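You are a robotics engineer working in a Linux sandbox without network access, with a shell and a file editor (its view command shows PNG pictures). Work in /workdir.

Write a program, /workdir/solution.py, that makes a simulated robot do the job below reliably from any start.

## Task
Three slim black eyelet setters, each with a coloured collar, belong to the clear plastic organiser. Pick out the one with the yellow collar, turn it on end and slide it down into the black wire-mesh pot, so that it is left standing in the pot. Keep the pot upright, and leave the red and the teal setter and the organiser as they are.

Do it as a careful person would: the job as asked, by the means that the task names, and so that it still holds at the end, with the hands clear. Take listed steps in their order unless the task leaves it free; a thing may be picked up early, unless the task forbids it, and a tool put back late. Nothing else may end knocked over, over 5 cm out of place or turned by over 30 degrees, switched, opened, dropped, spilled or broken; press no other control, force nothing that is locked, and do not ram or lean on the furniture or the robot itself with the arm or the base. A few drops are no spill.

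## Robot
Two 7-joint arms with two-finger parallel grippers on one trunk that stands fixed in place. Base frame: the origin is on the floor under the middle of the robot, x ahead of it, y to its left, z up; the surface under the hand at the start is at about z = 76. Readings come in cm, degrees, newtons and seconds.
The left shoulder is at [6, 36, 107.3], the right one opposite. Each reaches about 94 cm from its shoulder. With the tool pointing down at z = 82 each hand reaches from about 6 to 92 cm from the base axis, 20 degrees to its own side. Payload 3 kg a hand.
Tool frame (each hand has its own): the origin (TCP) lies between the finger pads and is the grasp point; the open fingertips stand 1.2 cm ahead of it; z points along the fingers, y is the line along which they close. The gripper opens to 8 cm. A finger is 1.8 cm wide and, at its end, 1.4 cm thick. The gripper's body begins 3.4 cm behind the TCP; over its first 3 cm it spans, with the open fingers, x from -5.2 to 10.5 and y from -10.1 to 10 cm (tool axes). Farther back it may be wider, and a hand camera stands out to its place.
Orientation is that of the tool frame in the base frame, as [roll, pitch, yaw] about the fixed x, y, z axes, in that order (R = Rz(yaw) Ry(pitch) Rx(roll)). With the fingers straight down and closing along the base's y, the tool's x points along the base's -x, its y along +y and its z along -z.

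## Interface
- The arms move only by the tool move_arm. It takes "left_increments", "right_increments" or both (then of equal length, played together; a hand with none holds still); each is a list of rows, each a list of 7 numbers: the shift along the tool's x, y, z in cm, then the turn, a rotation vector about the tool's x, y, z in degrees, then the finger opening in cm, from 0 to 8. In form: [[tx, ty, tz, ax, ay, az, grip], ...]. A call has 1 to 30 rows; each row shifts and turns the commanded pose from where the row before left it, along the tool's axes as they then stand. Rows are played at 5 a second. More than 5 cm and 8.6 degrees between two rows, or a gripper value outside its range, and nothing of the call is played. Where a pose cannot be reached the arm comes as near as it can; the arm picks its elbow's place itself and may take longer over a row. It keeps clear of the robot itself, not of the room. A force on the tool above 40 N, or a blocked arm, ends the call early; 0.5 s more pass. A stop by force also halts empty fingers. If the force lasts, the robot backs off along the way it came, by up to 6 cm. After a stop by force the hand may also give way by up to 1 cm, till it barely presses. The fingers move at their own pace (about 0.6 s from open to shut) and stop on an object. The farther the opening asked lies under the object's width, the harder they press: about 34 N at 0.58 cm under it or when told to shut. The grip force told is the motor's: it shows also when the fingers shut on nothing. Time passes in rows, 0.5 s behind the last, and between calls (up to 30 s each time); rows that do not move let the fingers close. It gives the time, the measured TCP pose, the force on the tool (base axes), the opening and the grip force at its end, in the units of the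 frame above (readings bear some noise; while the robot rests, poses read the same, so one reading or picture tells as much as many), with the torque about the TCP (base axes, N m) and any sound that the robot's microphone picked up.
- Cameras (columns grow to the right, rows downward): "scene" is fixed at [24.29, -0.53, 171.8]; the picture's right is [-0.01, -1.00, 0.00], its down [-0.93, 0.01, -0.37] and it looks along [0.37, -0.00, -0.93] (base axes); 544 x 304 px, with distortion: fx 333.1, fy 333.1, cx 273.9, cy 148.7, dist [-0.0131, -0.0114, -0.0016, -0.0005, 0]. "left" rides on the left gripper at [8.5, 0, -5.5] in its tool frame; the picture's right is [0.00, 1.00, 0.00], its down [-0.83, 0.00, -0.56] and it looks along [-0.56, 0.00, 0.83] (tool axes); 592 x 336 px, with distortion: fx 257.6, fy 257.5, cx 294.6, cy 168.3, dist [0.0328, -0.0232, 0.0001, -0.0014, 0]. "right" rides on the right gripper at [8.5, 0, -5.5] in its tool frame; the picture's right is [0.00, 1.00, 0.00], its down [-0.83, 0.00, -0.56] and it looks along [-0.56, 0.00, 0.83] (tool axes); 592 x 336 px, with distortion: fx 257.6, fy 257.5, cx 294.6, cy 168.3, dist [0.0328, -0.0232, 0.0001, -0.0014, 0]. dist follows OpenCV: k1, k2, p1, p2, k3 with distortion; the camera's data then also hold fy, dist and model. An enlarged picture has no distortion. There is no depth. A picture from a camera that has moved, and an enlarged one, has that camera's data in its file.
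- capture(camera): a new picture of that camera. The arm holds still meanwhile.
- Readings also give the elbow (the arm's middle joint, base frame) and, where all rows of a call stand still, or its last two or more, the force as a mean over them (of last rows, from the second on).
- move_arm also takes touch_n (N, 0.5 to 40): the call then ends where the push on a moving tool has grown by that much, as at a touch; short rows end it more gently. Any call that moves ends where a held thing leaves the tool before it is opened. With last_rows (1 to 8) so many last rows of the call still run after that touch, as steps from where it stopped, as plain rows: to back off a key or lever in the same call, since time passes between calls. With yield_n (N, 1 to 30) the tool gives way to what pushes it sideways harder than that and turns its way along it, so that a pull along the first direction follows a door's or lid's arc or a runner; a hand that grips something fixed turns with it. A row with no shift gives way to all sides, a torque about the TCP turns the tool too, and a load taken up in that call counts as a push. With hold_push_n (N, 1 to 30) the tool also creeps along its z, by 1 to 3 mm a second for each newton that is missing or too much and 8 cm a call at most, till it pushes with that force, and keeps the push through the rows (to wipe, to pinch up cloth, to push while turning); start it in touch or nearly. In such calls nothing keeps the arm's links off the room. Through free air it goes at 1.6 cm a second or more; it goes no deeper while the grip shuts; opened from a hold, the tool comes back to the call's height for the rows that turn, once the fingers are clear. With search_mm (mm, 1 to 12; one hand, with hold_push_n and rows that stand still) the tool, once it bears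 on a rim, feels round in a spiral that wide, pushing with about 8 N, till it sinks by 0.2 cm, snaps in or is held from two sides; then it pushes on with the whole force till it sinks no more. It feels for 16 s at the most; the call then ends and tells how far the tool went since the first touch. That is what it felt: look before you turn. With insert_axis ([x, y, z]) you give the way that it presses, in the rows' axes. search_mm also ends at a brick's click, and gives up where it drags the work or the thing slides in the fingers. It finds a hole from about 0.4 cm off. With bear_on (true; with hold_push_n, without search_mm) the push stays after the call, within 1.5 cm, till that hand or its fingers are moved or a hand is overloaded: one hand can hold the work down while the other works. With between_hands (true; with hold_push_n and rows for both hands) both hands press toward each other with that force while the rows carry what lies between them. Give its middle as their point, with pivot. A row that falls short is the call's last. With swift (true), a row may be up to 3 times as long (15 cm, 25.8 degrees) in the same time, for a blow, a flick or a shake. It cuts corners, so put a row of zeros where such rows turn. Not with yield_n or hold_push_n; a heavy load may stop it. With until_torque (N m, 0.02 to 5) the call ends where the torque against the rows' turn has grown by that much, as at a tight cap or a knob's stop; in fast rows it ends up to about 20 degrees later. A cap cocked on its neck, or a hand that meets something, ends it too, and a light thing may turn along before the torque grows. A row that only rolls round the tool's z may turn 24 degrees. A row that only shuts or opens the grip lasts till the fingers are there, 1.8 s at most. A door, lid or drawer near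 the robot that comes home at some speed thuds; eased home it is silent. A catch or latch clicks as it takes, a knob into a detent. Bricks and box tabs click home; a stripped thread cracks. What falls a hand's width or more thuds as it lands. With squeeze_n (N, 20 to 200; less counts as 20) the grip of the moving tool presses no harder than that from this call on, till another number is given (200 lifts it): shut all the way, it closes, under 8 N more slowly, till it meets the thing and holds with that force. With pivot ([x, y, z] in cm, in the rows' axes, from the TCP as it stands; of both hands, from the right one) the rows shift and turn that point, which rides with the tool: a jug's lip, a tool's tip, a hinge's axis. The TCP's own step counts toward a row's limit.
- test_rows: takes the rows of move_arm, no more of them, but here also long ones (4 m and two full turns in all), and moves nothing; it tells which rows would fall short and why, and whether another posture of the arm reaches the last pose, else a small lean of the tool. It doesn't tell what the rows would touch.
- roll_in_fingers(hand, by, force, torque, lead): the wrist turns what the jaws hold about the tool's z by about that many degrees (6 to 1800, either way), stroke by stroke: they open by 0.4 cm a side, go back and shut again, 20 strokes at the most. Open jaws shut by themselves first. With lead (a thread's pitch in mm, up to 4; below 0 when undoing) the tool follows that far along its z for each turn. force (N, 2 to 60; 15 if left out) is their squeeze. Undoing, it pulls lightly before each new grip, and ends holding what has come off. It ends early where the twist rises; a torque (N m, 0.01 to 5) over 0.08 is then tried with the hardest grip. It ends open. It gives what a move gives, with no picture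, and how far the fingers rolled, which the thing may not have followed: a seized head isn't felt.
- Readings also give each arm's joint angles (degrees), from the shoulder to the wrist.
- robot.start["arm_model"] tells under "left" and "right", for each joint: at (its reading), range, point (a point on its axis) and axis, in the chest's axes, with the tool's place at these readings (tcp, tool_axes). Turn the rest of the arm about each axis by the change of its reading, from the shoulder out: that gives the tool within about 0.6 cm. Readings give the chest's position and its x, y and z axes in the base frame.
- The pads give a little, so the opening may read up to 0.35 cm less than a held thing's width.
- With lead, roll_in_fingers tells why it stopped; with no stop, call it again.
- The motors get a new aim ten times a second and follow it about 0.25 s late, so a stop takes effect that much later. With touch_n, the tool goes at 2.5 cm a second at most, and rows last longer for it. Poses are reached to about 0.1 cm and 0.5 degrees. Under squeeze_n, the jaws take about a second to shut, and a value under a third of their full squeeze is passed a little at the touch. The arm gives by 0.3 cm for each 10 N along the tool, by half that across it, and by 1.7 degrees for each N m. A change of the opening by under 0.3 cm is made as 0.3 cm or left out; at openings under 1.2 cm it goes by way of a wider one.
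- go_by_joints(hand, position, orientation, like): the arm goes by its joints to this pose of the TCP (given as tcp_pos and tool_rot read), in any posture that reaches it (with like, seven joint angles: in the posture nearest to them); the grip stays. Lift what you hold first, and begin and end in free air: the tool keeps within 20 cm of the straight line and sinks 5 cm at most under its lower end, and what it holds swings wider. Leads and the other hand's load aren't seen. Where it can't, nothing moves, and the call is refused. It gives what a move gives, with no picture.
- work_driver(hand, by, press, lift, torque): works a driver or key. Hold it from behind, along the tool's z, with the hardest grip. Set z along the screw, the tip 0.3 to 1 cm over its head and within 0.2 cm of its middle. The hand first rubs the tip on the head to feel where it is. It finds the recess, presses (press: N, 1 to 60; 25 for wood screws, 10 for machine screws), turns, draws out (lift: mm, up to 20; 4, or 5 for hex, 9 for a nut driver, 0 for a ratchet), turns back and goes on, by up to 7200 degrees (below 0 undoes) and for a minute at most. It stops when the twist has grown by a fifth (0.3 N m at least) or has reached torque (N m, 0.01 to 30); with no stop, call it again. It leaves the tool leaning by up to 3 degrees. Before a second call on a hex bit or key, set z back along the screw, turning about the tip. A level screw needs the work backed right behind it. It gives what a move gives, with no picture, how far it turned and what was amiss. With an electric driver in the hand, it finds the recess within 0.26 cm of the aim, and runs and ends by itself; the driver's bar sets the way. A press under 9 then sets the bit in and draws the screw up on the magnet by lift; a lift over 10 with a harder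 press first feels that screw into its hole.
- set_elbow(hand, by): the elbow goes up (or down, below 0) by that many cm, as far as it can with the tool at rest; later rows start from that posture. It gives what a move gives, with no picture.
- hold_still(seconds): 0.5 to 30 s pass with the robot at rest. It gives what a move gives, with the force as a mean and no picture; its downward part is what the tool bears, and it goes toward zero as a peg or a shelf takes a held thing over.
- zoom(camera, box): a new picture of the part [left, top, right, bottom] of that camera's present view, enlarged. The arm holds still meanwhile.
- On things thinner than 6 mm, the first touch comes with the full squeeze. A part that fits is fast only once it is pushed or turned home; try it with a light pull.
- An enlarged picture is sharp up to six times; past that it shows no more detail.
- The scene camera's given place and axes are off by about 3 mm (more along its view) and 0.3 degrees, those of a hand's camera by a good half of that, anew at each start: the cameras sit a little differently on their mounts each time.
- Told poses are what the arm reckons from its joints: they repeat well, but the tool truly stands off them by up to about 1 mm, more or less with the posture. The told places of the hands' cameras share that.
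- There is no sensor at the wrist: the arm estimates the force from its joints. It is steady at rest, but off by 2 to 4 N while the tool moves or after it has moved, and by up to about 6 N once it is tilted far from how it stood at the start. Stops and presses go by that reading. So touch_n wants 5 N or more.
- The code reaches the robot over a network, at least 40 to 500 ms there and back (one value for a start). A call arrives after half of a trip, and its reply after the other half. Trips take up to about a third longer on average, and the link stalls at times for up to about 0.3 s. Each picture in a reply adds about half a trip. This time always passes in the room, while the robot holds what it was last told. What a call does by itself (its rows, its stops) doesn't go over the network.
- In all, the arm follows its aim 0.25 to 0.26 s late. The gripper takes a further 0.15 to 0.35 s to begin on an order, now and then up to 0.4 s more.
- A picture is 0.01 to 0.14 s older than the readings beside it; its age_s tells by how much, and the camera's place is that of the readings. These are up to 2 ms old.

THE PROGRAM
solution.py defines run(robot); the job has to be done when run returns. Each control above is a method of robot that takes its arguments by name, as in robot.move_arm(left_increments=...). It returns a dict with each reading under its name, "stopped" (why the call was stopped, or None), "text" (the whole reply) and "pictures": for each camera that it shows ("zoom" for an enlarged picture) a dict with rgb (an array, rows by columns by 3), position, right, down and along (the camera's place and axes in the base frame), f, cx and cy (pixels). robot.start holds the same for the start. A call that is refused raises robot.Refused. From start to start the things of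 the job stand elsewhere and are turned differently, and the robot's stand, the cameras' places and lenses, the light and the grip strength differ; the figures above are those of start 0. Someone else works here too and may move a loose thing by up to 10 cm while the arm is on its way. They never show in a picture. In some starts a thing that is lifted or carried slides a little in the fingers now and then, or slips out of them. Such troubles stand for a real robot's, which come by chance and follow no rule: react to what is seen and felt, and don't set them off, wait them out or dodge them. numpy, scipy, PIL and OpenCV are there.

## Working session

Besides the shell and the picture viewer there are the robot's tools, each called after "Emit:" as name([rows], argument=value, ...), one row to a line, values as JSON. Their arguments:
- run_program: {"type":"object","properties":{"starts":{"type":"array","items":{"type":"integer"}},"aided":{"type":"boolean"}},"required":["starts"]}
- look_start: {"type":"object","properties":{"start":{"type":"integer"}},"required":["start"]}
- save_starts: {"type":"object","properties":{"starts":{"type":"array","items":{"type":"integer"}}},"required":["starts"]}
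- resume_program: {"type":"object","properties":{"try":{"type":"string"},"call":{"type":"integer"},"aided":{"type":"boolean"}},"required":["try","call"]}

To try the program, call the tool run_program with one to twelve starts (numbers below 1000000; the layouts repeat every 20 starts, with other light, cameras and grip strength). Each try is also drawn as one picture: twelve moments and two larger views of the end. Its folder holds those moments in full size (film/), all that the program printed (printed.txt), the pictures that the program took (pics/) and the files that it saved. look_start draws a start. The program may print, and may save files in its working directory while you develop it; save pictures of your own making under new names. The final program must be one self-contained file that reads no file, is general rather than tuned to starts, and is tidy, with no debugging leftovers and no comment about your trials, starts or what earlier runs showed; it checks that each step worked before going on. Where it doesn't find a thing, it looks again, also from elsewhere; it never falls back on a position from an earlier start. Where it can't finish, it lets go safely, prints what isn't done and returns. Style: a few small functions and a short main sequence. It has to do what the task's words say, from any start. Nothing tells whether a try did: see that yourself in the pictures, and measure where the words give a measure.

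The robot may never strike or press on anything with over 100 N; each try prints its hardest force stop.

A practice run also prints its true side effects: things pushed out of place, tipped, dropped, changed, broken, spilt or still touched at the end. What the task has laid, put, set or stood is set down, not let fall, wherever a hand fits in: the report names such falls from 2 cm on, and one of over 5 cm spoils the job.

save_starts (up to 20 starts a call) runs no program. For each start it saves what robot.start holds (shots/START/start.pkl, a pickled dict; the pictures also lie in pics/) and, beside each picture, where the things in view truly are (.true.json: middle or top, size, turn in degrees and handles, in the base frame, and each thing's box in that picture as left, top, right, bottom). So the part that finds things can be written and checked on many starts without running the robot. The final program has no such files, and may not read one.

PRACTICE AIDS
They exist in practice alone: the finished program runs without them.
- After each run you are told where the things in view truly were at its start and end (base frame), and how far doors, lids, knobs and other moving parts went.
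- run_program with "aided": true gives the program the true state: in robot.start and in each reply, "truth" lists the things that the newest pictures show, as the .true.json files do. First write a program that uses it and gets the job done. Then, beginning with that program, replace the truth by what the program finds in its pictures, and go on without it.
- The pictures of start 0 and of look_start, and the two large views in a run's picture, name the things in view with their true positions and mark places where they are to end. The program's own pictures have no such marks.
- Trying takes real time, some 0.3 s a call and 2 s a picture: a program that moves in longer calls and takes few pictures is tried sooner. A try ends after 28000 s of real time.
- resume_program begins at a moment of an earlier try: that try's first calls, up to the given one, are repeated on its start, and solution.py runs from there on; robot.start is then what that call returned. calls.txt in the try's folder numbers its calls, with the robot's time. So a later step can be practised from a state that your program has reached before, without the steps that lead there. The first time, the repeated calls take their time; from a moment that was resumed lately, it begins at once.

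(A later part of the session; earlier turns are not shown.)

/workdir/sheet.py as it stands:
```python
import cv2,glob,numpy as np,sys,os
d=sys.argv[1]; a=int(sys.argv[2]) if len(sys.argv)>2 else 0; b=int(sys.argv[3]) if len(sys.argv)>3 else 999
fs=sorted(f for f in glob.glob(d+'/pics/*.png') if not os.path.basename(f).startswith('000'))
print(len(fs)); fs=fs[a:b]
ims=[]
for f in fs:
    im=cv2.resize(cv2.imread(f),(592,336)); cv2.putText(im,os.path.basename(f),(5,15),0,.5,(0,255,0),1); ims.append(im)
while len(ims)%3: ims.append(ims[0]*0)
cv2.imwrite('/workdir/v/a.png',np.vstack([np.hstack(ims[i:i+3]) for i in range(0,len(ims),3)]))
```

```bash
cd /workdir; grep -v "tool pot" runs/003_start0/printed.txt | cut -c1-260; python3 sheet.py runs/003_start0 0 15; cp v/a.png v/b.png; python3 sheet.py runs/003_start0 15 30
```

```text
TEST every row is in reach
left 3.5 err [0.09 0.02 0.08] 0.3 F [-2.5, -0.9, -0.7] w 3.45 0.1 [25.2, 35.6, -3.1, 98.7, -36.9, 18.3, 56.6] None
    {'name': 'yellow eyelet setter', 'centre': [81.5, 6.2, 84.0], 'size': [1.4, 1.4, 9.3], 'yaw': -90.0, 'tilt': 57, 'foot_top_z': [80.9, 87.1]}
    {'name': 'yellow setter grip', 'centre': [85.2, 6.2, 86.5], 'handles': [[86.5, 6.3, 87.3]], 'moves': 'slides', 'axis': [0.84, 0.01, 0.55], 'now': -0.0, 'shut_open': [0.0, 4.0]}
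TEST every row is in reach
left 5.9 err [-0.04 -0.02 -0.02] 0.3 F [-1.6, -0.8, 0.8] w 3.45 0.1 [23.8, 47.2, -3.0, 88.0, -35.7, 16.7, 54.5] None
    {'name': 'yellow eyelet setter', 'centre': [81.5, 6.2, 84.0], 'size': [1.4, 1.4, 9.3], 'yaw': -90.0, 'tilt': 57, 'foot_top_z': [80.9, 87.1]}
    {'name': 'yellow setter grip', 'centre': [85.2, 6.2, 86.5], 'handles': [[86.5, 6.3, 87.3]], 'moves': 'slides', 'axis': [0.84, 0.01, 0.55], 'now': -0.0, 'shut_open': [0.0, 4.0]}
TEST every row is in reach
left 8.6 err [ 0.03 -0.02  0.04] 0.2 F [-2.1, 1.5, 0.4] w 3.45 0.1 [23.3, 52.7, -3.0, 82.0, -34.7, 17.2, 53.7] None
    {'name': 'yellow eyelet setter', 'centre': [81.5, 6.2, 84.0], 'size': [1.4, 1.4, 9.3], 'yaw': -90.0, 'tilt': 57, 'foot_top_z': [80.9, 87.1]}
    {'name': 'yellow setter grip', 'centre': [85.2, 6.2, 86.5], 'handles': [[86.5, 6.3, 87.3]], 'moves': 'slides', 'axis': [0.84, 0.01, 0.55], 'now': -0.0, 'shut_open': [0.0, 4.0]}
grip left 0.87 34.4 [-2.4, 1.6, 0.5] [0.7, 0.7, -0.8] None
    {'name': 'yellow eyelet setter', 'centre': [81.5, 6.3, 84.0], 'size': [1.4, 1.4, 9.3], 'yaw': -90.0, 'tilt': 57, 'foot_top_z': [80.9, 87.1]}
    {'name': 'yellow setter grip', 'centre': [85.3, 6.4, 86.5], 'handles': [[86.5, 6.4, 87.3]], 'moves': 'slides', 'axis': [0.84, 0.01, 0.55], 'now': 0.02, 'shut_open': [0.0, 4.0]}
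    {'name': 'yellow eyelet setter', 'centre': [81.5, 6.3, 84.0], 'size': [1.4, 1.4, 9.3], 'yaw': -90.0, 'tilt': 57, 'foot_top_z': [80.9, 87.1]}
    {'name': 'yellow setter grip', 'centre': [85.3, 6.4, 86.5], 'handles': [[86.5, 6.4, 87.3]], 'moves': 'slides', 'axis': [0.84, 0.01, 0.55], 'now': 0.02, 'shut_open': [0.0, 4.0]}
TEST every row is in reach
left 13.8 err [-0.02  0.01 -0.06] 0.4 F [-0.4, 0.2, 0.1] w 0.87 33.8 [23.9, 34.8, -1.5, 96.7, -34.0, 20.7, 52.2] None
    {'name': 'yellow eyelet setter', 'centre': [77.1, 6.3, 94.6], 'size': [1.4, 1.4, 9.3], 'yaw': -90.0, 'tilt': 57, 'foot_top_z': [91.5, 97.8]}
    {'name': 'yellow setter grip', 'centre': [80.9, 6.3, 97.1], 'handles': [[82.1, 6.3, 97.9]], 'moves': 'slides', 'axis': [0.83, 0.01, 0.55], 'now': 0.02, 'shut_open': [0.0, 4.0]}
TEST every row is in reach
left 18.5 err [ 0.01 -0.07  0.11] 0.4 F [-1.9, 0.3, -0.4] w 0.87 33.7 [-54.5, 60.9, 81.8, 130.6, -38.5, 26.0, -44.6] None
    {'name': 'yellow eyelet setter', 'centre': [55.1, 3.2, 97.7], 'size': [1.4, 1.4, 9.3], 'yaw': -180.0, 'tilt': 45, 'foot_top_z': [93.9, 101.5]}
    {'name': 'yellow setter grip', 'centre': [55.1, 0.1, 100.9], 'handles': [[55.1, -1.0, 102.0]], 'moves': 'slides', 'axis': [0.0, -0.71, 0.71], 'now': 0.03, 'shut_open': [0.0, 4.0]}
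TEST every row is in reach
right 21.5 err [ 0.07 -0.01 -0.04] 0.2 F [-0.5, -1.3, -0.8] w 2.97 0.0 [17.0, 1.0, 6.9, 126.0, 58.4, 49.3, -14.7] None
    {'name': 'yellow eyelet setter', 'centre': [55.1, 3.2, 97.7], 'size': [1.4, 1.4, 9.3], 'yaw': -180.0, 'tilt': 45, 'foot_top_z': [93.9, 101.5]}
    {'name': 'yellow setter grip', 'centre': [55.1, 0.0, 100.9], 'handles': [[55.1, -1.0, 102.0]], 'moves': 'slides', 'axis': [0.0, -0.71, 0.71], 'now': 0.03, 'shut_open': [0.0, 4.0]}
    {'name': 'yellow eyelet setter', 'centre': [55.1, 3.2, 97.7], 'size': [1.4, 1.4, 9.3], 'yaw': -180.0, 'tilt': 45, 'foot_top_z': [93.9, 101.5]}
    {'name': 'yellow setter grip', 'centre': [55.1, 0.0, 100.9], 'handles': [[55.1, -1.0, 102.0]], 'moves': 'slides', 'axis': [0.0, -0.71, 0.71], 'now': 0.03, 'shut_open': [0.0, 4.0]}
    {'name': 'yellow eyelet setter', 'centre': [55.1, 3.2, 97.7], 'size': [1.4, 1.4, 9.3], 'yaw': -180.0, 'tilt': 45, 'foot_top_z': [93.9, 101.5]}
    {'name': 'yellow setter grip', 'centre': [55.1, 0.0, 100.9], 'handles': [[55.1, -1.0, 102.0]], 'moves': 'slides', 'axis': [0.0, -0.71, 0.71], 'now': 0.03, 'shut_open': [0.0, 4.0]}
TEST every row is in reach
right 25.2 err [-0.06  0.07 -0.01] 0.2 F [-0.7, -2.9, 0.0] w 2.97 0.1 [20.2, 8.9, 10.3, 123.7, 63.4, 41.1, -17.8] None
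    {'name': 'yellow eyelet setter', 'centre': [55.1, 3.2, 97.7], 'size': [1.4, 1.4, 9.3], 'yaw': -180.0, 'tilt': 45, 'foot_top_z': [93.9, 101.5]}
    {'name': 'yellow setter grip', 'centre': [55.1, 0.0, 100.9], 'handles': [[55.1, -1.0, 102.0]], 'moves': 'slides', 'axis': [0.0, -0.71, 0.71], 'now': 0.03, 'shut_open': [0.0, 4.0]}
    {'name': 'yellow eyelet setter', 'centre': [55.1, 3.2, 97.7], 'size': [1.4, 1.4, 9.3], 'yaw': -180.0, 'tilt': 45, 'foot_top_z': [93.9, 101.5]}
    {'name': 'yellow setter grip', 'centre': [55.1, 0.0, 100.9], 'handles': [[55.1, -1.0, 102.0]], 'moves': 'slides', 'axis': [0.0, -0.71, 0.71], 'now': 0.03, 'shut_open': [0.0, 4.0]}
    {'name': 'yellow eyelet setter', 'centre': [55.1, 3.2, 97.7], 'size': [1.4, 1.4, 9.3], 'yaw': -180.0, 'tilt': 45, 'foot_top_z': [93.9, 101.5]}
    {'name': 'yellow setter grip', 'centre': [55.1, 0.0, 100.9], 'handles': [[55.1, -1.0, 102.0]], 'moves': 'slides', 'axis': [0.0, -0.71, 0.71], 'now': 0.03, 'shut_open': [0.0, 4.0]}
grip right 1.08 33.9 [-1.7, 0.1, 0.5] [-1.1, -3.0, 0.1] None
    {'name': 'yellow eyelet setter', 'centre': [55.1, 3.2, 97.7], 'size': [1.4, 1.4, 9.3], 'yaw': -180.0, 'tilt': 44, 'foot_top_z': [93.9, 101.6]}
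    {'name': 'yellow setter grip', 'centre': [55.1, 0.1, 101.0], 'handles': [[55.1, -0.9, 102.1]], 'moves': 'slides', 'axis': [0.0, -0.69, 0.72], 'now': 0.03, 'shut_open': [0.0, 4.0]}
grip left 3.99 0.0 [-1.8, -0.5, 0.9] [-0.7, -2.3, 0.1] None
TEST every row is in reach
left 31.6 err [-0.07 -0.03 -0.03] 0.4 F [-1.4, -1.2, 0.1] w 3.99 0.0 [-67.0, 62.3, 92.2, 132.5, -34.3, 36.7, -47.7] None
    {'name': 'yellow eyelet setter', 'centre': [55.1, 3.2, 97.7], 'size': [1.4, 1.4, 9.3], 'yaw': -180.0, 'tilt': 44, 'foot_top_z': [93.9, 101.6]}
    {'name': 'yellow setter grip', 'centre': [55.1, 0.1, 101.0], 'handles': [[55.1, -0.9, 102.1]], 'moves': 'slides', 'axis': [0.0, -0.69, 0.72], 'now': -0.0, 'shut_open': [0.0, 4.0]}
    {'name': 'yellow eyelet setter', 'centre': [55.1, 3.2, 97.7], 'size': [1.4, 1.4, 9.3], 'yaw': -180.0, 'tilt': 44, 'foot_top_z': [93.9, 101.6]}
    {'name': 'yellow setter grip', 'centre': [55.1, 0.1, 101.0], 'handles': [[55.1, -0.9, 102.1]], 'moves': 'slides', 'axis': [0.0, -0.69, 0.72], 'now': -0.0, 'shut_open': [0.0, 4.0]}
TEST every row is in reach
left 35.0 err [ 0.06 -0.05  0.  ] 0.1 F [-2.1, -0.9, 2.4] w 3.99 0.0 [-101.3, 73.4, 101.8, 141.6, -31.6, 57.6, -62.5] None
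TEST every row is in reach
right 37.6 err [-0.02 -0.04 -0.02] 0.6 F [2.1, 1.3, 0.6] w 1.08 34.4 [29.5, 6.4, 5.4, 125.0, -1.1, 48.5, 36.0] None
    {'name': 'yellow eyelet setter', 'centre': [51.2, -4.8, 93.6], 'size': [1.4, 1.4, 9.3], 'yaw': 179.0, 'tilt': 1, 'foot_top_z': [88.9, 98.2]}
    {'name': 'yellow setter grip', 'centre': [51.2, -4.7, 98.1], 'handles': [[51.2, -4.7, 99.6]], 'moves': 'slides', 'axis': [0.0, 0.01, 1.0], 'now': -0.0, 'shut_open': [0.0, 4.0]}
    {'name': 'yellow eyelet setter', 'centre': [51.2, -4.8, 93.6], 'size': [1.4, 1.4, 9.3], 'yaw': 179.0, 'tilt': 1, 'foot_top_z': [88.9, 98.2]}
    {'name': 'yellow setter grip', 'centre': [51.2, -4.7, 98.1], 'handles': [[51.2, -4.7, 99.6]], 'moves': 'slides', 'axis': [0.0, 0.01, 1.0], 'now': -0.0, 'shut_open': [0.0, 4.0]}
TEST every row is in reach
right 40.7 err [-0.04  0.17  0.02] 0.2 F [1.3, 0.3, -0.5] w 1.08 34.1 [29.7, 16.9, 5.2, 127.6, -2.8, 35.4, 36.9] None
    {'name': 'yellow eyelet setter', 'centre': [51.2, -4.6, 83.6], 'size': [1.4, 1.4, 9.3], 'yaw': 180.0, 'tilt': 1, 'foot_top_z': [78.9, 88.3]}
    {'name': 'yellow setter grip', 'centre': [51.2, -4.5, 88.1], 'handles': [[51.2, -4.5, 89.6]], 'moves': 'slides', 'axis': [0.01, 0.01, 1.0], 'now': -0.0, 'shut_open': [0.0, 4.0]}
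TEST every row is in reach
right 44.8 err [-0.01  0.08  0.96] 0.3 F [1.6, 0.4, -0.3] w 1.08 34.2 [29.6, 20.2, 5.1, 127.3, -2.9, 32.8, 36.7] stopped in row 14 (right hand): the force on the tool changed by as much as was asked; the commanded pose now lies on the row's line, as far along 
    {'name': 'yellow eyelet setter', 'centre': [51.2, -4.7, 81.1], 'size': [1.4, 1.4, 9.3], 'yaw': 180.0, 'tilt': 1, 'foot_top_z': [76.4, 85.7]}
    {'name': 'yellow setter grip', 'centre': [51.3, -4.6, 85.5], 'handles': [[51.3, -4.6, 87.0]], 'moves': 'slides', 'axis': [0.01, 0.01, 1.0], 'now': -0.0, 'shut_open': [0.0, 4.0]}
    {'name': 'yellow eyelet setter', 'centre': [51.2, -4.7, 81.1], 'size': [1.4, 1.4, 9.3], 'yaw': 180.0, 'tilt': 1, 'foot_top_z': [76.4, 85.7]}
    {'name': 'yellow setter grip', 'centre': [51.3, -4.6, 85.5], 'handles': [[51.3, -4.6, 87.0]], 'moves': 'slides', 'axis': [0.01, 0.01, 1.0], 'now': -0.0, 'shut_open': [0.0, 4.0]}
grip right 2.16 0.1 [-1.3, -1.0, 2.1] [1.5, 0.4, -0.4] None
    {'name': 'yellow eyelet setter', 'centre': [51.3, -4.5, 81.1], 'size': [1.4, 1.4, 9.3], 'yaw': 180.0, 'tilt': 4, 'foot_top_z': [76.4, 85.8]}
    {'name': 'yellow setter grip', 'centre': [51.5, -4.2, 85.5], 'handles': [[51.6, -4.2, 87.0]], 'moves': 'slides', 'axis': [0.04, 0.05, 1.0], 'now': -0.0, 'shut_open': [0.0, 4.0]}
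TEST every row is in reach
right 50.9 err [-0.01 -0.1   0.05] 0.3 F [-0.3, 1.5, -1.1] w 2.16 0.1 [28.6, 6.5, 6.1, 124.6, -0.7, 49.2, 35.1] None
    {'name': 'yellow eyelet setter', 'centre': [52.5, -4.3, 80.9], 'size': [1.4, 1.4, 9.3], 'yaw': 179.0, 'tilt': 17, 'foot_top_z': [76.2, 85.6]}
    {'name': 'yellow setter grip', 'centre': [53.7, -3.9, 85.2], 'handles': [[54.1, -3.8, 86.7]], 'moves': 'slides', 'axis': [0.28, 0.09, 0.96], 'now': -0.0, 'shut_open': [0.0, 4.0]}
    {'name': 'yellow eyelet setter', 'centre': [52.5, -4.3, 80.9], 'size': [1.4, 1.4, 9.3], 'yaw': 179.0, 'tilt': 17, 'foot_top_z': [76.2, 85.6]}
    {'name': 'yellow setter grip', 'centre': [53.7, -3.9, 85.2], 'handles': [[54.1, -3.8, 86.7]], 'moves': 'slides', 'axis': [0.28, 0.09, 0.96], 'now': -0.0, 'shut_open': [0.0, 4.0]}
    {'name': 'yellow eyelet setter', 'centre': [52.5, -4.3, 80.9], 'size': [1.4, 1.4, 9.3], 'yaw': 179.0, 'tilt': 17, 'foot_top_z': [76.2, 85.6]}
    {'name': 'yellow setter grip', 'centre': [53.7, -3.9, 85.2], 'handles': [[54.1, -3.8, 86.7]], 'moves': 'slides', 'axis': [0.28, 0.09, 0.96], 'now': -0.0, 'shut_open': [0.0, 4.0]}
25
25
```

View /workdir/v/b.png

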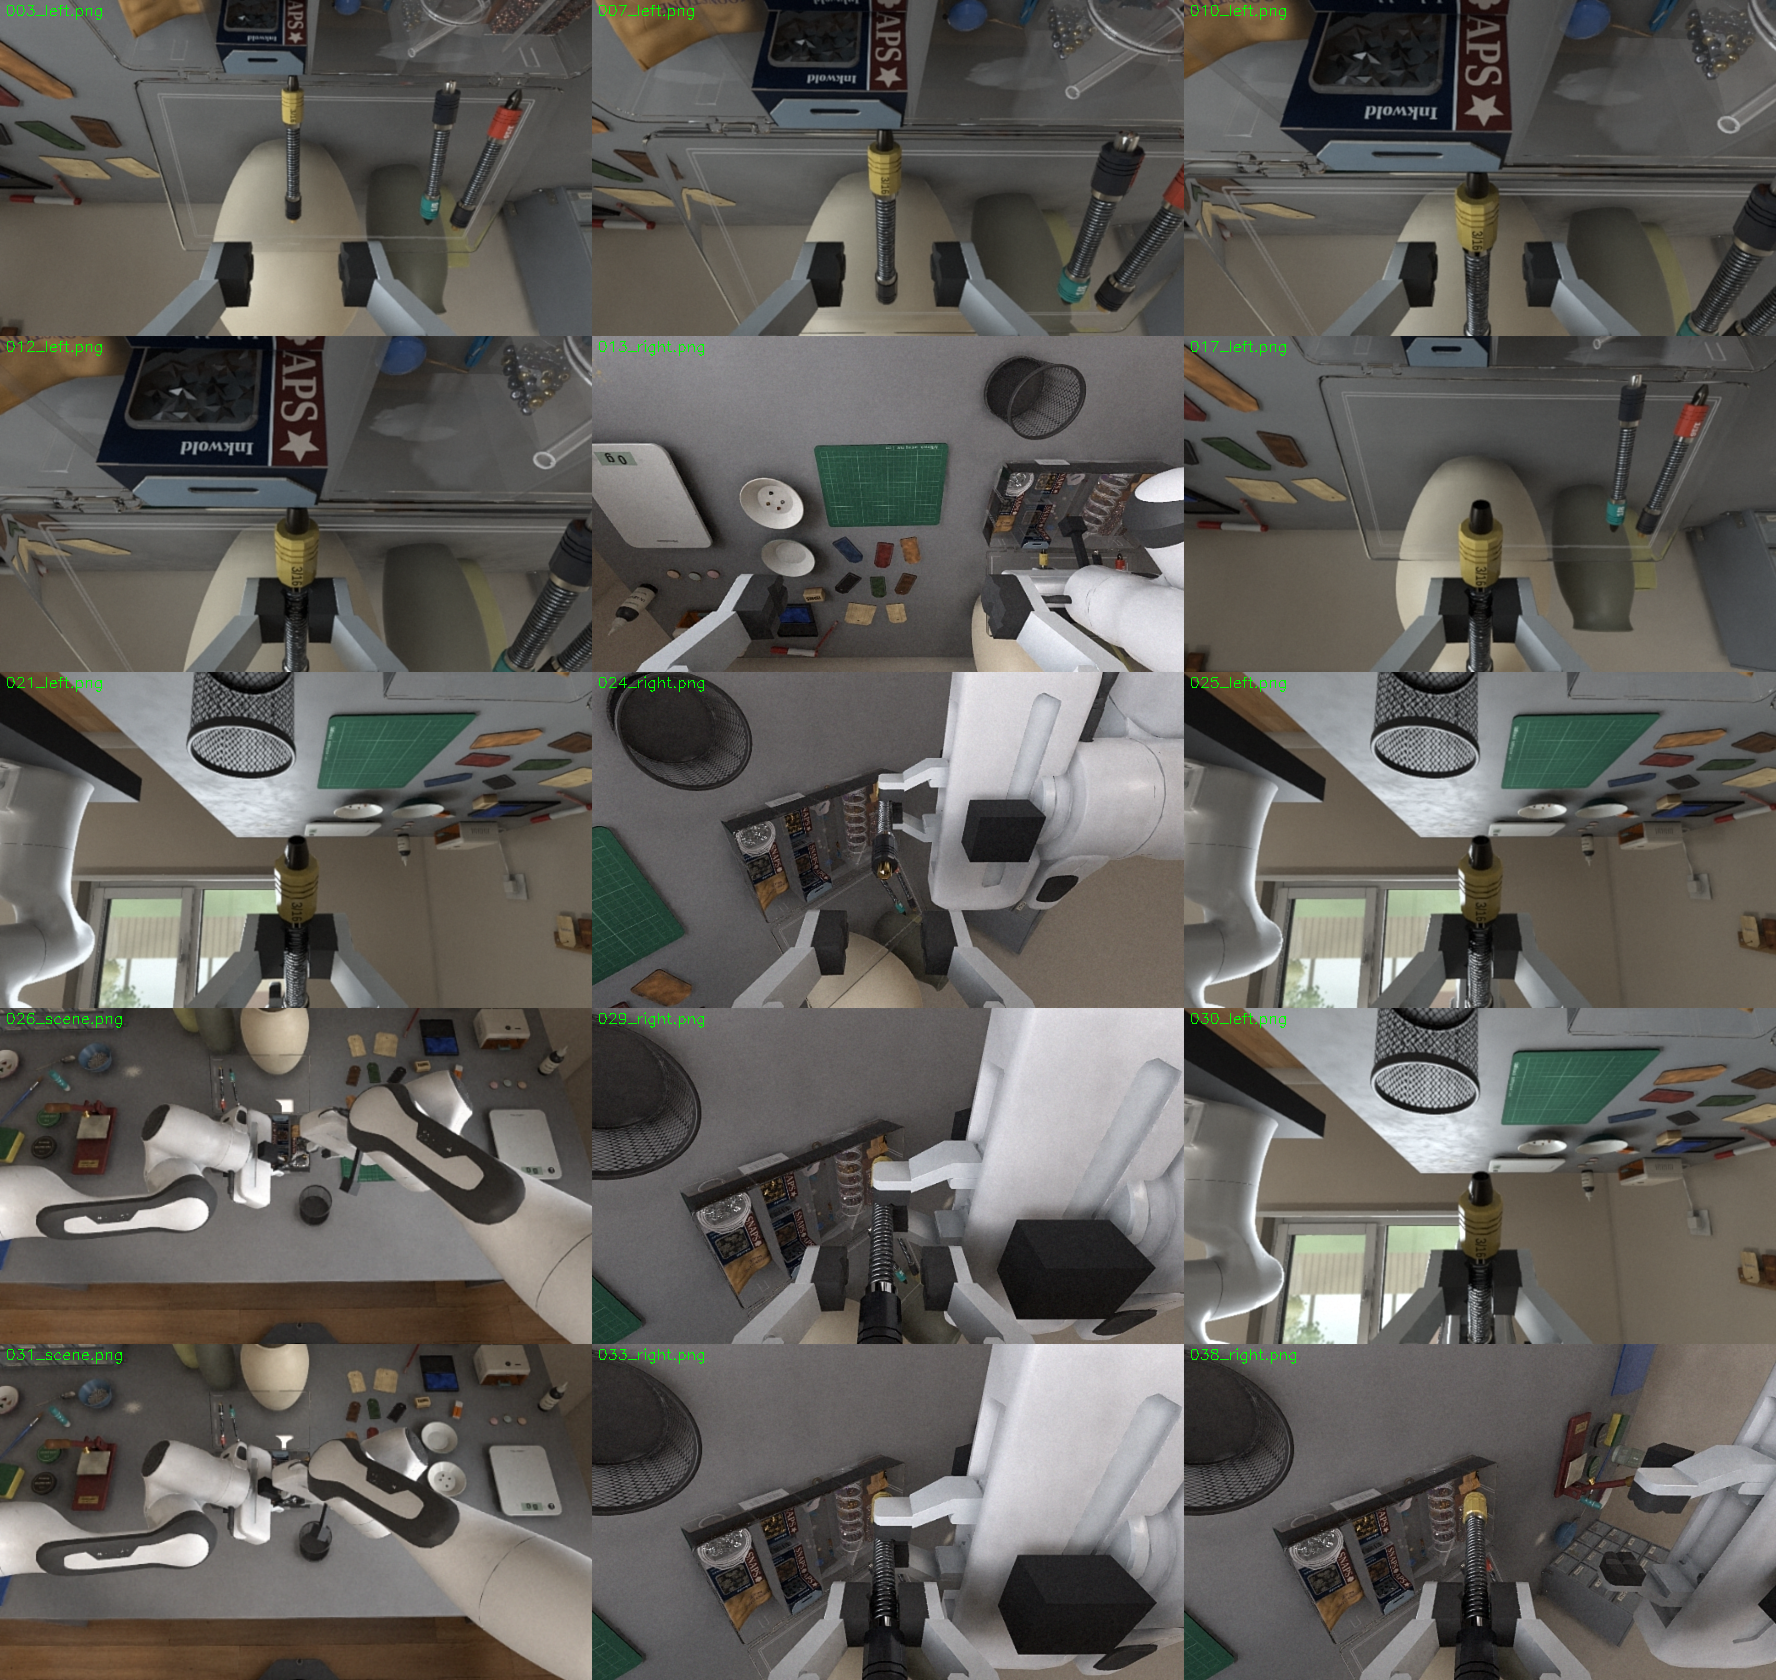

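View /workdir/v/a.png

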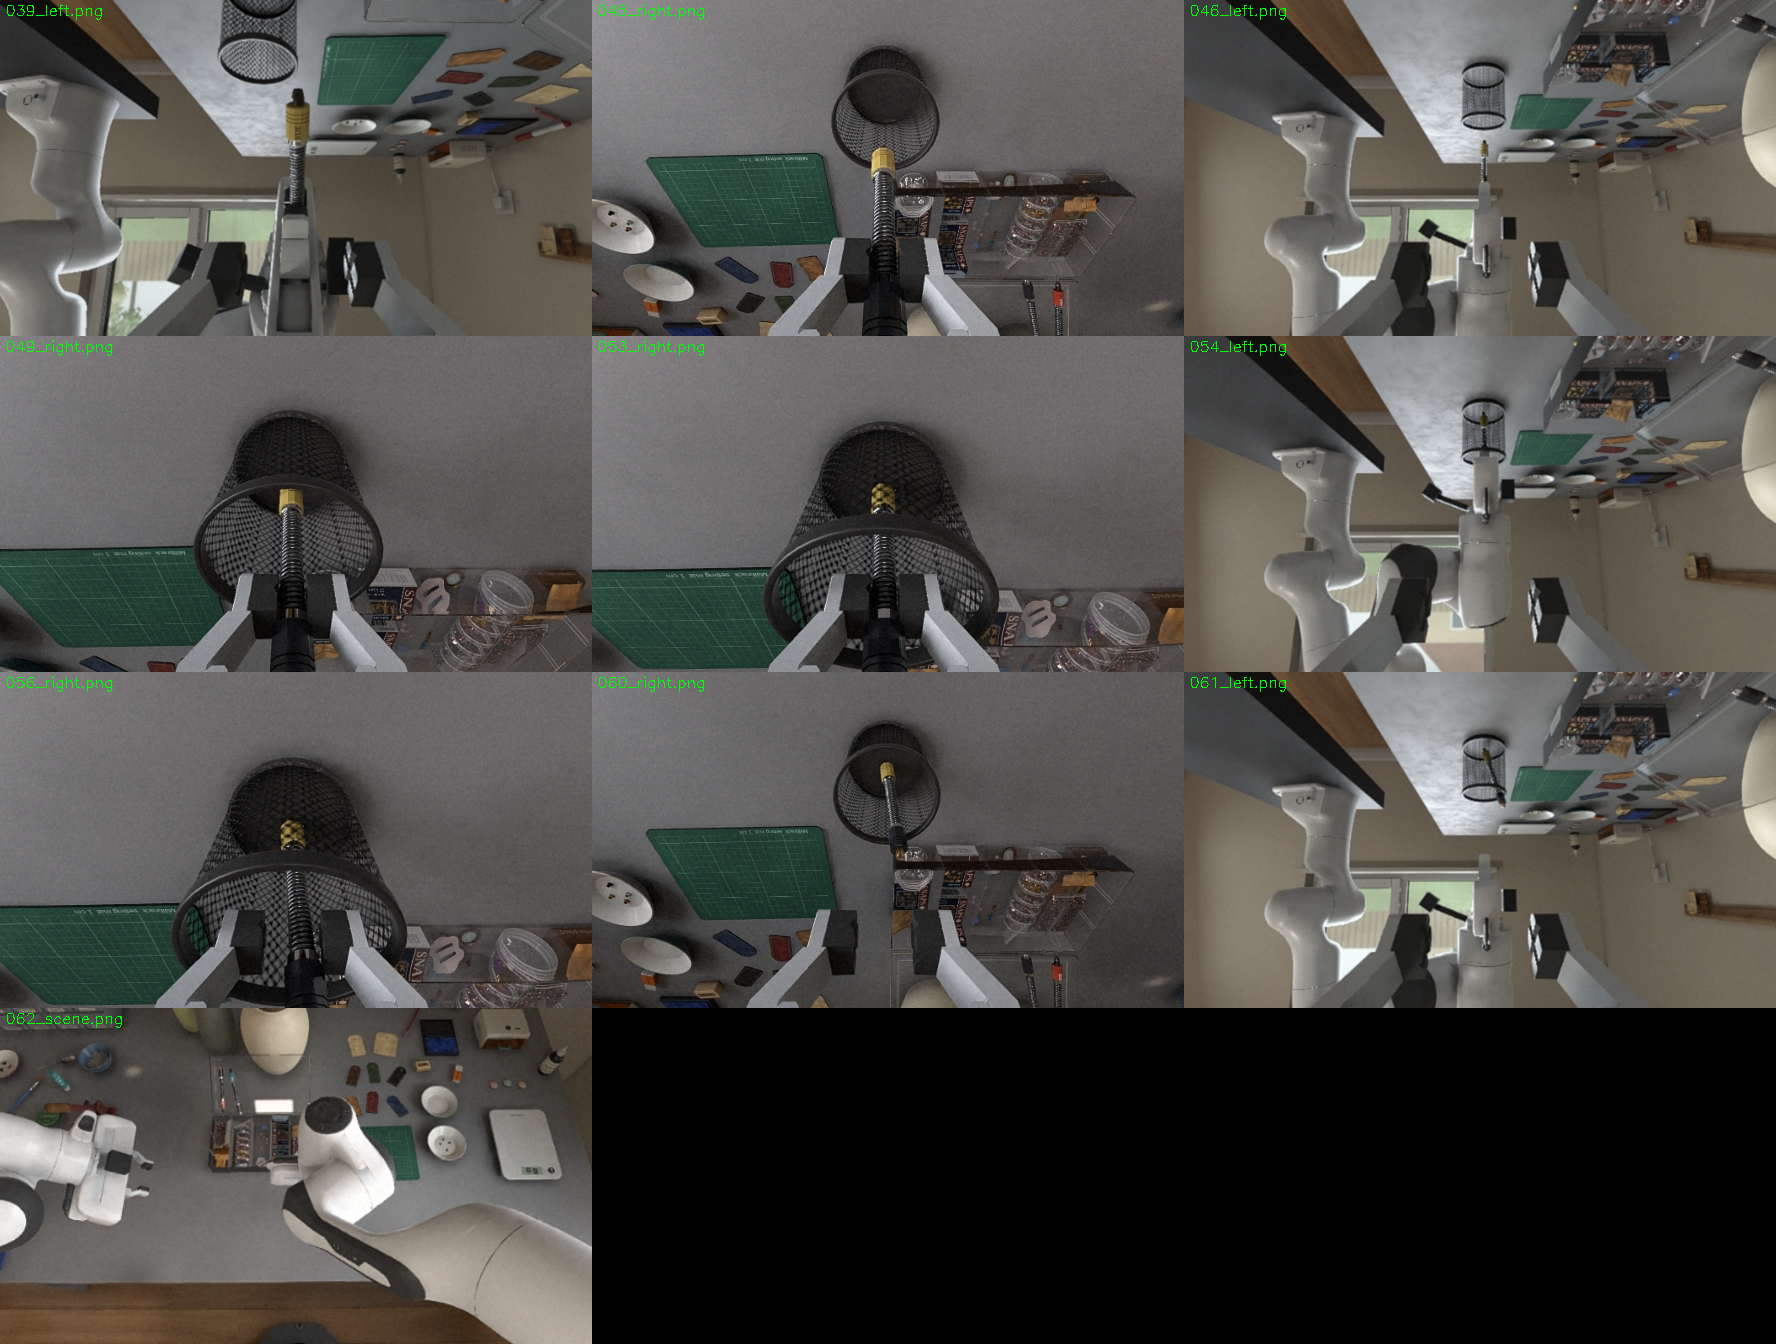

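```bash
cd /workdir; cat > solution.py <<'E'
import numpy as np, cv2, json
from scipy.spatial.transform import Rotation as Rot
def unit(v): v=np.array(v,float); return v/np.linalg.norm(v)
def frame(z,x):
    z=unit(z); x=unit(x-z*np.dot(x,z)); return Rot.from_matrix(np.column_stack([x,np.cross(z,x),z]))
class B:
    def __init__(s,robot): s.robot=robot; s.r=robot.start; s.g={'left':8,'right':8}; s.T={}; s.tr(robot.start); s.log=[]
    def tr(s,r):
        T=r.get('truth',[]); T=T['things'] if isinstance(T,dict) else T
        out=''
        for t in T:
            s.T[t['name']]=t
            if t['name'] in('yellow eyelet setter','tool pot'): out+=f" {t['name'][:6]}{t['centre']} {t['yaw']}/{t['tilt']}"
            if t['name']=='organiser lid': out+=f" lid {t['now']}"
        return out
    def pose(s,h): return np.array(s.r[h+'_tcp_pos']), Rot.from_euler('xyz',s.r[h+'_tool_rot'],degrees=True)
    def go(s,tag,step=3,g={},opt={},**goals):
        s.g.update(g); n=1
        for h,(p,R) in goals.items():
            p0,R0=s.pose(h); n=int(max(n,np.ceil(np.linalg.norm(p-p0)/step),np.ceil(np.degrees((R0.inv()*R).magnitude())/6)))
        a={}
        for h,(p,R) in goals.items():
            p0,R0=s.pose(h); rv=(R0.inv()*R).as_rotvec()
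            a[h+'_increments']=[[float(x) for x in [*(R0*Rot.from_rotvec(rv*i/n)).inv().apply((p-p0)/n),*np.degrees(rv/n),s.g[h]]] for i in range(n)]
        s.r=s.robot.move_arm(**a,**opt)
        for h,(p,R) in goals.items():
            p0,R0=s.pose(h); print(tag,h,s.r['time_s'],'err',round(np.linalg.norm(p0-p),2),round(np.degrees((R0.inv()*R).magnitude()),1),'w',s.r[h+'_grip_width'],'elb',s.r[h+'_elbow'][2],s.tr(s.r),s.r['stopped'] or '')
    def grip(s,h,w,**o):
        s.g[h]=w; s.r=s.robot.move_arm(**{h+'_increments':[[0,0,0,0,0,0,w]]*2},**o); print('grip',h,s.r[h+'_grip_width'],s.r[h+'_grip_force'],s.tr(s.r),s.r['stopped'] or '')
    def shot(s,c,tag=''):
        r=s.robot.capture(camera=c); print('    shot',c,s.tr(r))
        s.log.append(dict(tag=tag,cam=c,T=dict(s.T),r={k:v for k,v in r.items() if k!='truth'}))
def run(robot):
    b=B(robot)
    try: main(b)
    finally:
        import pickle; pickle.dump(b.log,open('log.pkl','wb'))
def main(b):
    RD=frame([0,0,-1.],np.array([-1.,0,0]))
    b.go('survey',left=(np.array([64,16,108.]),RD)); b.shot('left','survey')
    ax=unit([.84,.01,.55]); tip=np.array(b.T['yellow eyelet setter']['centre'])-4.65*ax
    M=tip+6.5*ax
    for a in (20,-20):
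        R=Rot.from_rotvec(ax*np.radians(a))*RD
        b.go('orbit',left=(M-R.apply(np.array([-.56,0,.83])*22+[8.5,0,-5.5]),R)); b.shot('left','orbit')
    tip=np.array(b.T['yellow eyelet setter']['centre'])-4.65*ax
    R=frame([.55,0,-.84],-ax); z=R.apply([0,0,1]); gp=tip+4.2*ax-0.8*z
    b.go('pre',left=(gp-8*z,R),g={'left':3.2}); b.shot('left','pre')
    b.go('in',left=(gp,R),step=.5,opt=dict(touch_n=6))
    b.grip('left',0)
    b.go('lift',left=(gp-8*z+[0,0,4],R),step=1.5); b.shot('left','lift')
    H=np.array([52,6,98.]); d=unit([0,1,-1.]); RL=frame([0,-1,-1.],d); RR=frame(d,np.array([-1.,0,0]))
    b.go('carry',left=(H,RL)); b.shot('left','carry')
    A=H+0.8*RL.apply([0,0,1])
    b.go('watch',right=(A-3*d+np.array([-4,-9,-0.]),RR),g={'right':3.0}); b.shot('right','watch')
    b.go('rpre',right=(A-10*d,RR),g={'right':3.0}); b.shot('right','rpre')
    b.go('rin',right=(A-4.8*d,RR),step=1)
    b.grip('right',0)
    b.grip('left',4)
    b.go('lout',left=(H-8*RL.apply([0,0,1]),RL),step=2); b.shot('left','lout')
    b.go('laway',left=(np.array([50,30,105.]),RL)); b.shot('scene','scene')
    pot=np.array(b.T['tool pot']['centre'])
    b.go('over',right=(np.array([pot[0],pot[1],98]),RD)); b.shot('right','over')
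    pot=np.array(b.T['tool pot']['centre'])
    b.go('over2',right=(np.array([pot[0],pot[1],97]),RD))
    b.go('down',right=(np.array([pot[0],pot[1],88]),RD),step=1.5); b.shot('right','down')
    b.go('touch',right=(np.array([pot[0],pot[1],84.5]),RD),step=.25,opt=dict(touch_n=5))
    b.grip('right',2.2)
    b.go('up',right=(np.array([pot[0],pot[1],98]),RD),step=1); b.shot('right','up')
E
```

```text
(no output)
```

Emit:
run_program(starts=[1,2,3,4,5,6,7,8], aided=true)

```text
start 1: the program ran to its end; ended at 56 s after 34 calls; force stops 0; side effects: none; picture: runs/004_start1/film.png
truly, at the start (base frame, cm): yellow eyelet setter middle [86.5, 1.2, 84.0], turned -90.0 degrees; tool pot middle [54.0, -27.4, 80.9], turned -34.0 degrees; setting mat middle [73.0, -28.5, 76.1], turned -88.0 degrees; eyelet pot lid middle [69.9, -6.1, 78.8], turned -90.0 degrees; eyelet dish middle [75.0, -48.0, 77.2], turned -90.0 degrees; gem jar lid middle [67.9, 10.3, 78.2], turned -90.0 degrees; torn envelope middle [69.7, 16.0, 78.2], turned -90.0 degrees; eyelet pot middle [69.7, -6.1, 77.5], turned -90.0 degrees; purple gem jar middle [69.2, 10.3, 78.2], turned -90.0 degrees; topaz gem jar middle [71.2, 10.3, 78.2], turned -90.0 degrees; maroon button middle [71.0, 18.2, 77.4], turned -70.0 degrees; brad box middle [69.9, 16.2, 76.7], turned -90.0 degrees; pewter flower snap box middle [75.5, -6.2, 77.3], turned -90.0 degrees; letter charm middle [68.3, 6.6, 76.3], turned -90.0 degrees; amber gem jar middle [73.2, 10.3, 78.2], turned -90.0 degrees; ribbon slide middle [70.7, 4.8, 76.3], turned -90.0 degrees
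truly, at the end (base frame, cm): yellow eyelet setter middle [54.0, -27.3, 81.0], turned 179.0 degrees; tool pot middle [54.0, -27.4, 80.9], turned -34.0 degrees; yellow setter grip middle [54.0, -27.3, 85.5], slid to -0.0 (shut 0.0, open 4.0); setting mat middle [73.0, -28.5, 76.1], turned -88.0 degrees; eyelet pot lid middle [69.9, -6.1, 78.8], turned -90.0 degrees; eyelet pot middle [69.6, -6.1, 77.5], turned -90.0 degrees; black eyelet middle [73.4, -48.4, 77.0], turned -90.0 degrees; pewter flower snap box middle [75.4, -6.2, 77.3], turned -90.0 degrees; eyelet dish middle [75.0, -48.0, 77.2], turned -90.0 degrees; brass eyelet middle [75.7, -49.5, 77.0], turned -90.0 degrees; gold star snap box middle [70.6, -0.5, 77.3], turned -91.0 degrees; gem jar lid middle [67.9, 10.3, 78.2], turned -90.0 degrees; purple gem jar middle [69.2, 10.3, 78.2], turned -90.0 degrees; topaz gem jar middle [71.2, 10.3, 78.2], turned -90.0 degrees; moonstone envelope middle [79.8, -6.0, 77.7], turned -90.0 degrees; amber gem jar middle [73.2, 10.3, 78.2], turned -90.0 degrees
truly, parts that move: teal setter grip slides from 0 (shut) to 40 (open) mm: -0 at the start, -0 to -0 on the way, -0 at the end; yellow setter grip slides from 0 (shut) to 40 (open) mm: -0 at the start, -0 to -0 on the way, -0 at the end; organiser lid turns from 0 (shut) to 144 (open) degrees: 144.1 at the start, 144.1 to 144.6 on the way, 144.6 at the end; red setter grip slides from 0 (shut) to 40 (open) mm: -0 at the start, -0 to -0 on the way, -0 at the end
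54.0, -27.4, 80.9] -34.0/0 lid 144.6 
    shot left  yellow[82.2, 1.2, 94.8] -90.0/57 tool p[54.0, -27.4, 80.9] -34.0/0 lid 144.6
carry left 23.3 err 0.07 0.4 w 1.05 elb 126.2  yellow[52.0, 5.1, 97.8] 179.0/45 tool p[54.0, -27.4, 80.9] -34.0/0 
    shot left  yellow[52.0, 5.1, 97.8] 179.0/45 tool p[54.0, -27.4, 80.9] -34.0/0
watch right 26.6 err 0.12 0.1 w 3.04 elb 139.32  yellow[52.0, 5.1, 97.8] 179.0/45 tool p[54.0, -27.4, 80.9] -34.0/0 
    shot right  yellow[52.0, 5.1, 97.8] 179.0/45 tool p[54.0, -27.4, 80.9] -34.0/0
rpre right 28.6 err 0.12 0.2 w 3.04 elb 138.91  yellow[52.0, 5.1, 97.8] 179.0/45 tool p[54.0, -27.4, 80.9] -34.0/0 
    shot right  yellow[52.0, 5.1, 97.8] 179.0/45 tool p[54.0, -27.4, 80.9] -34.0/0
rin right 31.3 err 0.12 0.0 w 3.04 elb 137.79  yellow[52.0, 5.1, 97.8] 179.0/45 tool p[54.0, -27.4, 80.9] -34.0/0 
grip right 1.08 29.0  yellow[52.0, 5.1, 97.8] 179.0/46 tool p[54.0, -27.4, 80.9] -34.0/0 
grip left 3.95 0.0  yellow[51.9, 5.2, 97.7] 179.0/46 tool p[54.0, -27.4, 80.9] -34.0/0 
lout left 36.3 err 0.08 0.2 w 3.95 elb 126.3  yellow[51.9, 5.2, 97.7] 179.0/46 tool p[54.0, -27.4, 80.9] -34.0/0 
    shot left  yellow[51.9, 5.2, 97.7] 179.0/46 tool p[54.0, -27.4, 80.9] -34.0/0
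laway left 39.1 err 0.08 0.1 w 3.95 elb 121.91  yellow[52.0, 5.2, 97.7] 179.0/46 tool p[54.0, -27.4, 80.9] -34.0/0 
    shot scene  yellow[52.0, 5.2, 97.7] 179.0/46 tool p[54.0, -27.4, 80.9] -34.0/0
over right 42.6 err 0.11 0.3 w 1.08 elb 139.3  yellow[53.9, -27.4, 93.5] 179.0/1 tool p[54.0, -27.4, 80.9] -34.0/0 
    shot right  yellow[53.9, -27.4, 93.5] 179.0/1 tool p[54.0, -27.4, 80.9] -34.0/0
over2 right 44.1 err 0.02 0.3 w 1.08 elb 139.2  yellow[54.0, -27.3, 92.5] 179.0/1 tool p[54.0, -27.4, 80.9] -34.0/0 
down right 46.1 err 0.04 0.3 w 1.08 elb 137.2  yellow[54.0, -27.3, 83.5] 179.0/1 tool p[54.0, -27.4, 80.9] -34.0/0 
    shot right  yellow[54.0, -27.3, 83.5] 179.0/1 tool p[54.0, -27.4, 80.9] -34.0/0
touch right 50.0 err 1.03 0.4 w 1.08 elb 136.41  yellow[54.0, -27.4, 81.1] 179.0/1 tool p[54.0, -27.4, 80.9] -34.0/0 stopped in row 12 (right hand): the force on the tool changed by as much as was asked; the commanded pose now lies on the row's line, as far along as the tool got
grip right 2.17 0.2  yellow[54.0, -27.3, 81.0] 179.0/0 tool p[54.0, -27.4, 80.9] -34.0/0 
up right 55.1 err 0.05 0.5 w 2.17 elb 139.29  yellow[54.0, -27.3, 81.0] 179.0/0 tool p[54.0, -27.4, 80.9] -34.0/0 
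    shot right  yellow[54.0, -27.3, 81.0] 179.0/0 tool p[54.0, -27.4, 80.9] -34.0/0

start 2: the program ran to its end; ended at 48 s after 34 calls; force stops 0; side effects: setter large grip is still touched; picture: runs/004_start2/film.png
truly, at the start (base frame, cm): yellow eyelet setter middle [81.5, 6.2, 84.0], turned -90.0 degrees; tool pot middle [42.5, -3.0, 80.9], turned 17.0 degrees; torn envelope middle [64.7, 21.0, 78.2], turned -90.0 degrees; maroon button middle [66.0, 23.1, 77.4], turned -70.0 degrees; red eyelet setter middle [82.4, 20.8, 84.2], turned -90.0 degrees; brad box middle [65.0, 21.2, 76.7], turned -90.0 degrees; red setter grip middle [86.0, 20.9, 86.8], slid to -0.0 (shut 0.0, open 4.0); gem jar lid middle [62.9, 15.3, 78.2], turned -90.0 degrees; purple gem jar middle [64.2, 15.3, 78.2], turned -90.0 degrees; topaz gem jar middle [66.2, 15.3, 78.2], turned -90.0 degrees; teal setter grip middle [80.5, 16.5, 83.3], slid to -0.0 (shut 0.0, open 4.0); seed bead bag middle [73.4, 21.2, 78.8], turned -90.0 degrees; teal eyelet setter middle [84.3, 17.3, 85.8], turned 99.0 degrees; amber gem jar middle [68.2, 15.3, 78.2], turned -90.0 degrees; mauve gem jar middle [70.2, 15.3, 78.2], turned -90.0 degrees; leaf charm packet middle [72.5, 21.1, 76.8], turned -90.0 degrees
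truly, at the end (base frame, cm): yellow eyelet setter middle [42.4, -2.8, 93.5], turned 180.0 degrees; tool pot middle [42.5, -3.0, 80.9], turned 17.0 degrees; yellow setter grip middle [42.5, -2.5, 98.0], slid to -0.0 (shut 0.0, open 4.0); eyelet pot lid middle [64.8, -1.1, 78.8], turned -91.0 degrees; eyelet pot middle [64.5, -1.1, 77.5], turned -91.0 degrees; gold star snap box middle [65.5, 4.5, 77.3], turned -91.0 degrees; torn envelope middle [64.7, 21.0, 78.2], turned -90.0 degrees; gem jar lid middle [62.8, 15.3, 78.2], turned -91.0 degrees; brad box middle [64.9, 21.2, 76.7], turned -91.0 degrees; letter charm middle [63.2, 11.6, 76.3], turned -91.0 degrees; purple gem jar middle [64.2, 15.3, 78.2], turned -91.0 degrees; ribbon slide middle [65.5, 9.8, 76.3], turned -90.0 degrees; pewter flower snap box middle [70.3, -1.2, 77.3], turned -91.0 degrees; topaz gem jar middle [66.2, 15.3, 78.2], turned -91.0 degrees; amber gem jar middle [68.2, 15.3, 78.2], turned -91.0 degrees; bead organiser middle [69.9, 10.0, 78.7], turned -91.0 degrees
truly, parts that move: red setter grip slides from 0 (shut) to 40 (open) mm: -0 at the start, -0 to -0 on the way, -0 at the end; teal setter grip slides from 0 (shut) to 40 (open) mm: -0 at the start, -0 to -0 on the way, -0 at the end; organiser lid turns from 0 (shut) to 144 (open) degrees: 144.1 at the start, 144.1 to 145.1 on the way, 145.1 at the end; yellow setter grip slides from 0 (shut) to 40 (open) mm: -0 at the start, -0 to -0 on the way, -0 at the end
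.87 elb 128.49  yellow[77.0, 6.2, 94.6] -89.0/56 tool p[42.5, -3.0, 80.9] 17.0/0 lid 145.1 
    shot left  yellow[77.0, 6.2, 94.6] -89.0/57 tool p[42.5, -3.0, 80.9] 17.0/0 lid 145.1
carry left 22.5 err 0.05 0.2 w 0.87 elb 124.6  yellow[52.0, 5.1, 97.6] 180.0/44 tool p[42.5, -3.0, 80.9] 17.0/0 
    shot left  yellow[52.0, 5.1, 97.6] 180.0/44 tool p[42.5, -3.0, 80.9] 17.0/0
watch right 24.8 err 0.11 0.1 w 2.97 elb 139.29  yellow[52.0, 5.1, 97.7] 180.0/44 tool p[42.5, -3.0, 80.9] 17.0/0 
    shot right  yellow[52.0, 5.1, 97.6] 180.0/44 tool p[42.5, -3.0, 80.9] 17.0/0
rpre right 26.2 err 0.11 0.2 w 2.97 elb 138.91  yellow[52.0, 5.1, 97.6] 180.0/45 tool p[42.5, -3.0, 80.9] 17.0/0 
    shot right  yellow[52.0, 5.1, 97.6] 180.0/45 tool p[42.5, -3.0, 80.9] 17.0/0
rin right 28.1 err 0.07 0.1 w 2.97 elb 137.78  yellow[52.0, 5.1, 97.6] 180.0/45 tool p[42.5, -3.0, 80.9] 17.0/0 
grip right 1.06 38.9  yellow[52.0, 5.1, 97.7] 180.0/43 tool p[42.5, -3.0, 80.9] 17.0/0 
grip left 3.95 0.2  yellow[52.0, 5.1, 97.6] 180.0/43 tool p[42.5, -3.0, 80.9] 17.0/0 
lout left 32.4 err 0.08 0.4 w 3.95 elb 124.81  yellow[52.0, 5.2, 97.6] 180.0/43 tool p[42.5, -3.0, 80.9] 17.0/0 
    shot left  yellow[52.0, 5.2, 97.6] 180.0/43 tool p[42.5, -3.0, 80.9] 17.0/0
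laway left 34.5 err 0.02 0.3 w 3.95 elb 119.99  yellow[52.0, 5.1, 97.6] 180.0/43 tool p[42.5, -3.0, 80.9] 17.0/0 
    shot scene  yellow[52.0, 5.2, 97.6] 180.0/43 tool p[42.5, -3.0, 80.9] 17.0/0
over right 36.8 err 0.09 0.3 w 1.04 elb 139.2  yellow[42.6, -3.2, 93.5] 180.0/2 tool p[42.5, -3.0, 80.9] 17.0/0 
    shot right  yellow[42.5, -3.1, 93.5] 180.0/2 tool p[42.5, -3.0, 80.9] 17.0/0
over2 right 37.9 err 0.09 0.3 w 1.04 elb 139.11  yellow[42.5, -3.1, 92.5] 180.0/2 tool p[42.5, -3.0, 80.9] 17.0/0 
down right 39.9 err 0.03 0.3 w 1.04 elb 137.1  yellow[42.5, -3.1, 83.5] 180.0/2 tool p[42.5, -3.0, 80.9] 17.0/0 
    shot right  yellow[42.5, -3.1, 83.5] 180.0/2 tool p[42.5, -3.0, 80.9] 17.0/0
touch right 43.0 err 1.07 0.5 w 1.04 elb 136.2  yellow[42.6, -3.2, 81.1] 180.0/2 tool p[42.5, -3.0, 80.9] 17.0/0 stopped in row 12 (right hand): the force on the tool changed by as much as was asked; the commanded pose now lies on the row's line, as far along as the tool got
grip right 2.24 0.2  yellow[42.5, -2.7, 81.1] 180.0/4 tool p[42.5, -3.0, 80.9] 17.0/0 
up right 47.7 err 0.14 0.2 w 2.24 elb 139.21  yellow[42.4, -2.8, 93.5] 180.0/3 tool p[42.5, -3.0, 80.9] 17.0/0 
    shot right  yellow[42.4, -2.8, 93.5] 180.0/3 tool p[42.5, -3.0, 80.9] 17.0/0

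start 3: the program ran to its end; ended at 50 s after 34 calls; force stops 0; side effects: none; picture: runs/004_start3/film.png
truly, at the start (base frame, cm): yellow eyelet setter middle [81.5, 6.2, 84.0], turned -90.0 degrees; tool pot middle [46.5, -18.4, 80.9], turned 77.0 degrees; gem jar lid middle [62.9, 15.3, 78.2], turned -90.0 degrees; purple gem jar middle [64.2, 15.3, 78.2], turned -90.0 degrees; torn envelope middle [64.7, 21.0, 78.2], turned -90.0 degrees; topaz gem jar middle [66.2, 15.3, 78.2], turned -90.0 degrees; green button middle [64.9, 23.2, 77.4], turned -70.0 degrees; amber gem jar middle [68.2, 15.3, 78.2], turned -90.0 degrees; maroon button middle [66.0, 23.2, 77.4], turned -70.0 degrees; brad box middle [64.9, 21.2, 76.7], turned -90.0 degrees; letter charm middle [63.3, 11.6, 76.3], turned -90.0 degrees; mauve gem jar middle [70.2, 15.3, 78.2], turned -90.0 degrees; ribbon slide middle [65.7, 9.8, 76.3], turned -90.0 degrees; bead organiser middle [70.1, 10.0, 78.7], turned -90.0 degrees; rose gem jar middle [72.2, 15.3, 78.2], turned -90.0 degrees; teal setter grip middle [80.5, 16.5, 83.3], slid to -0.0 (shut 0.0, open 4.0)
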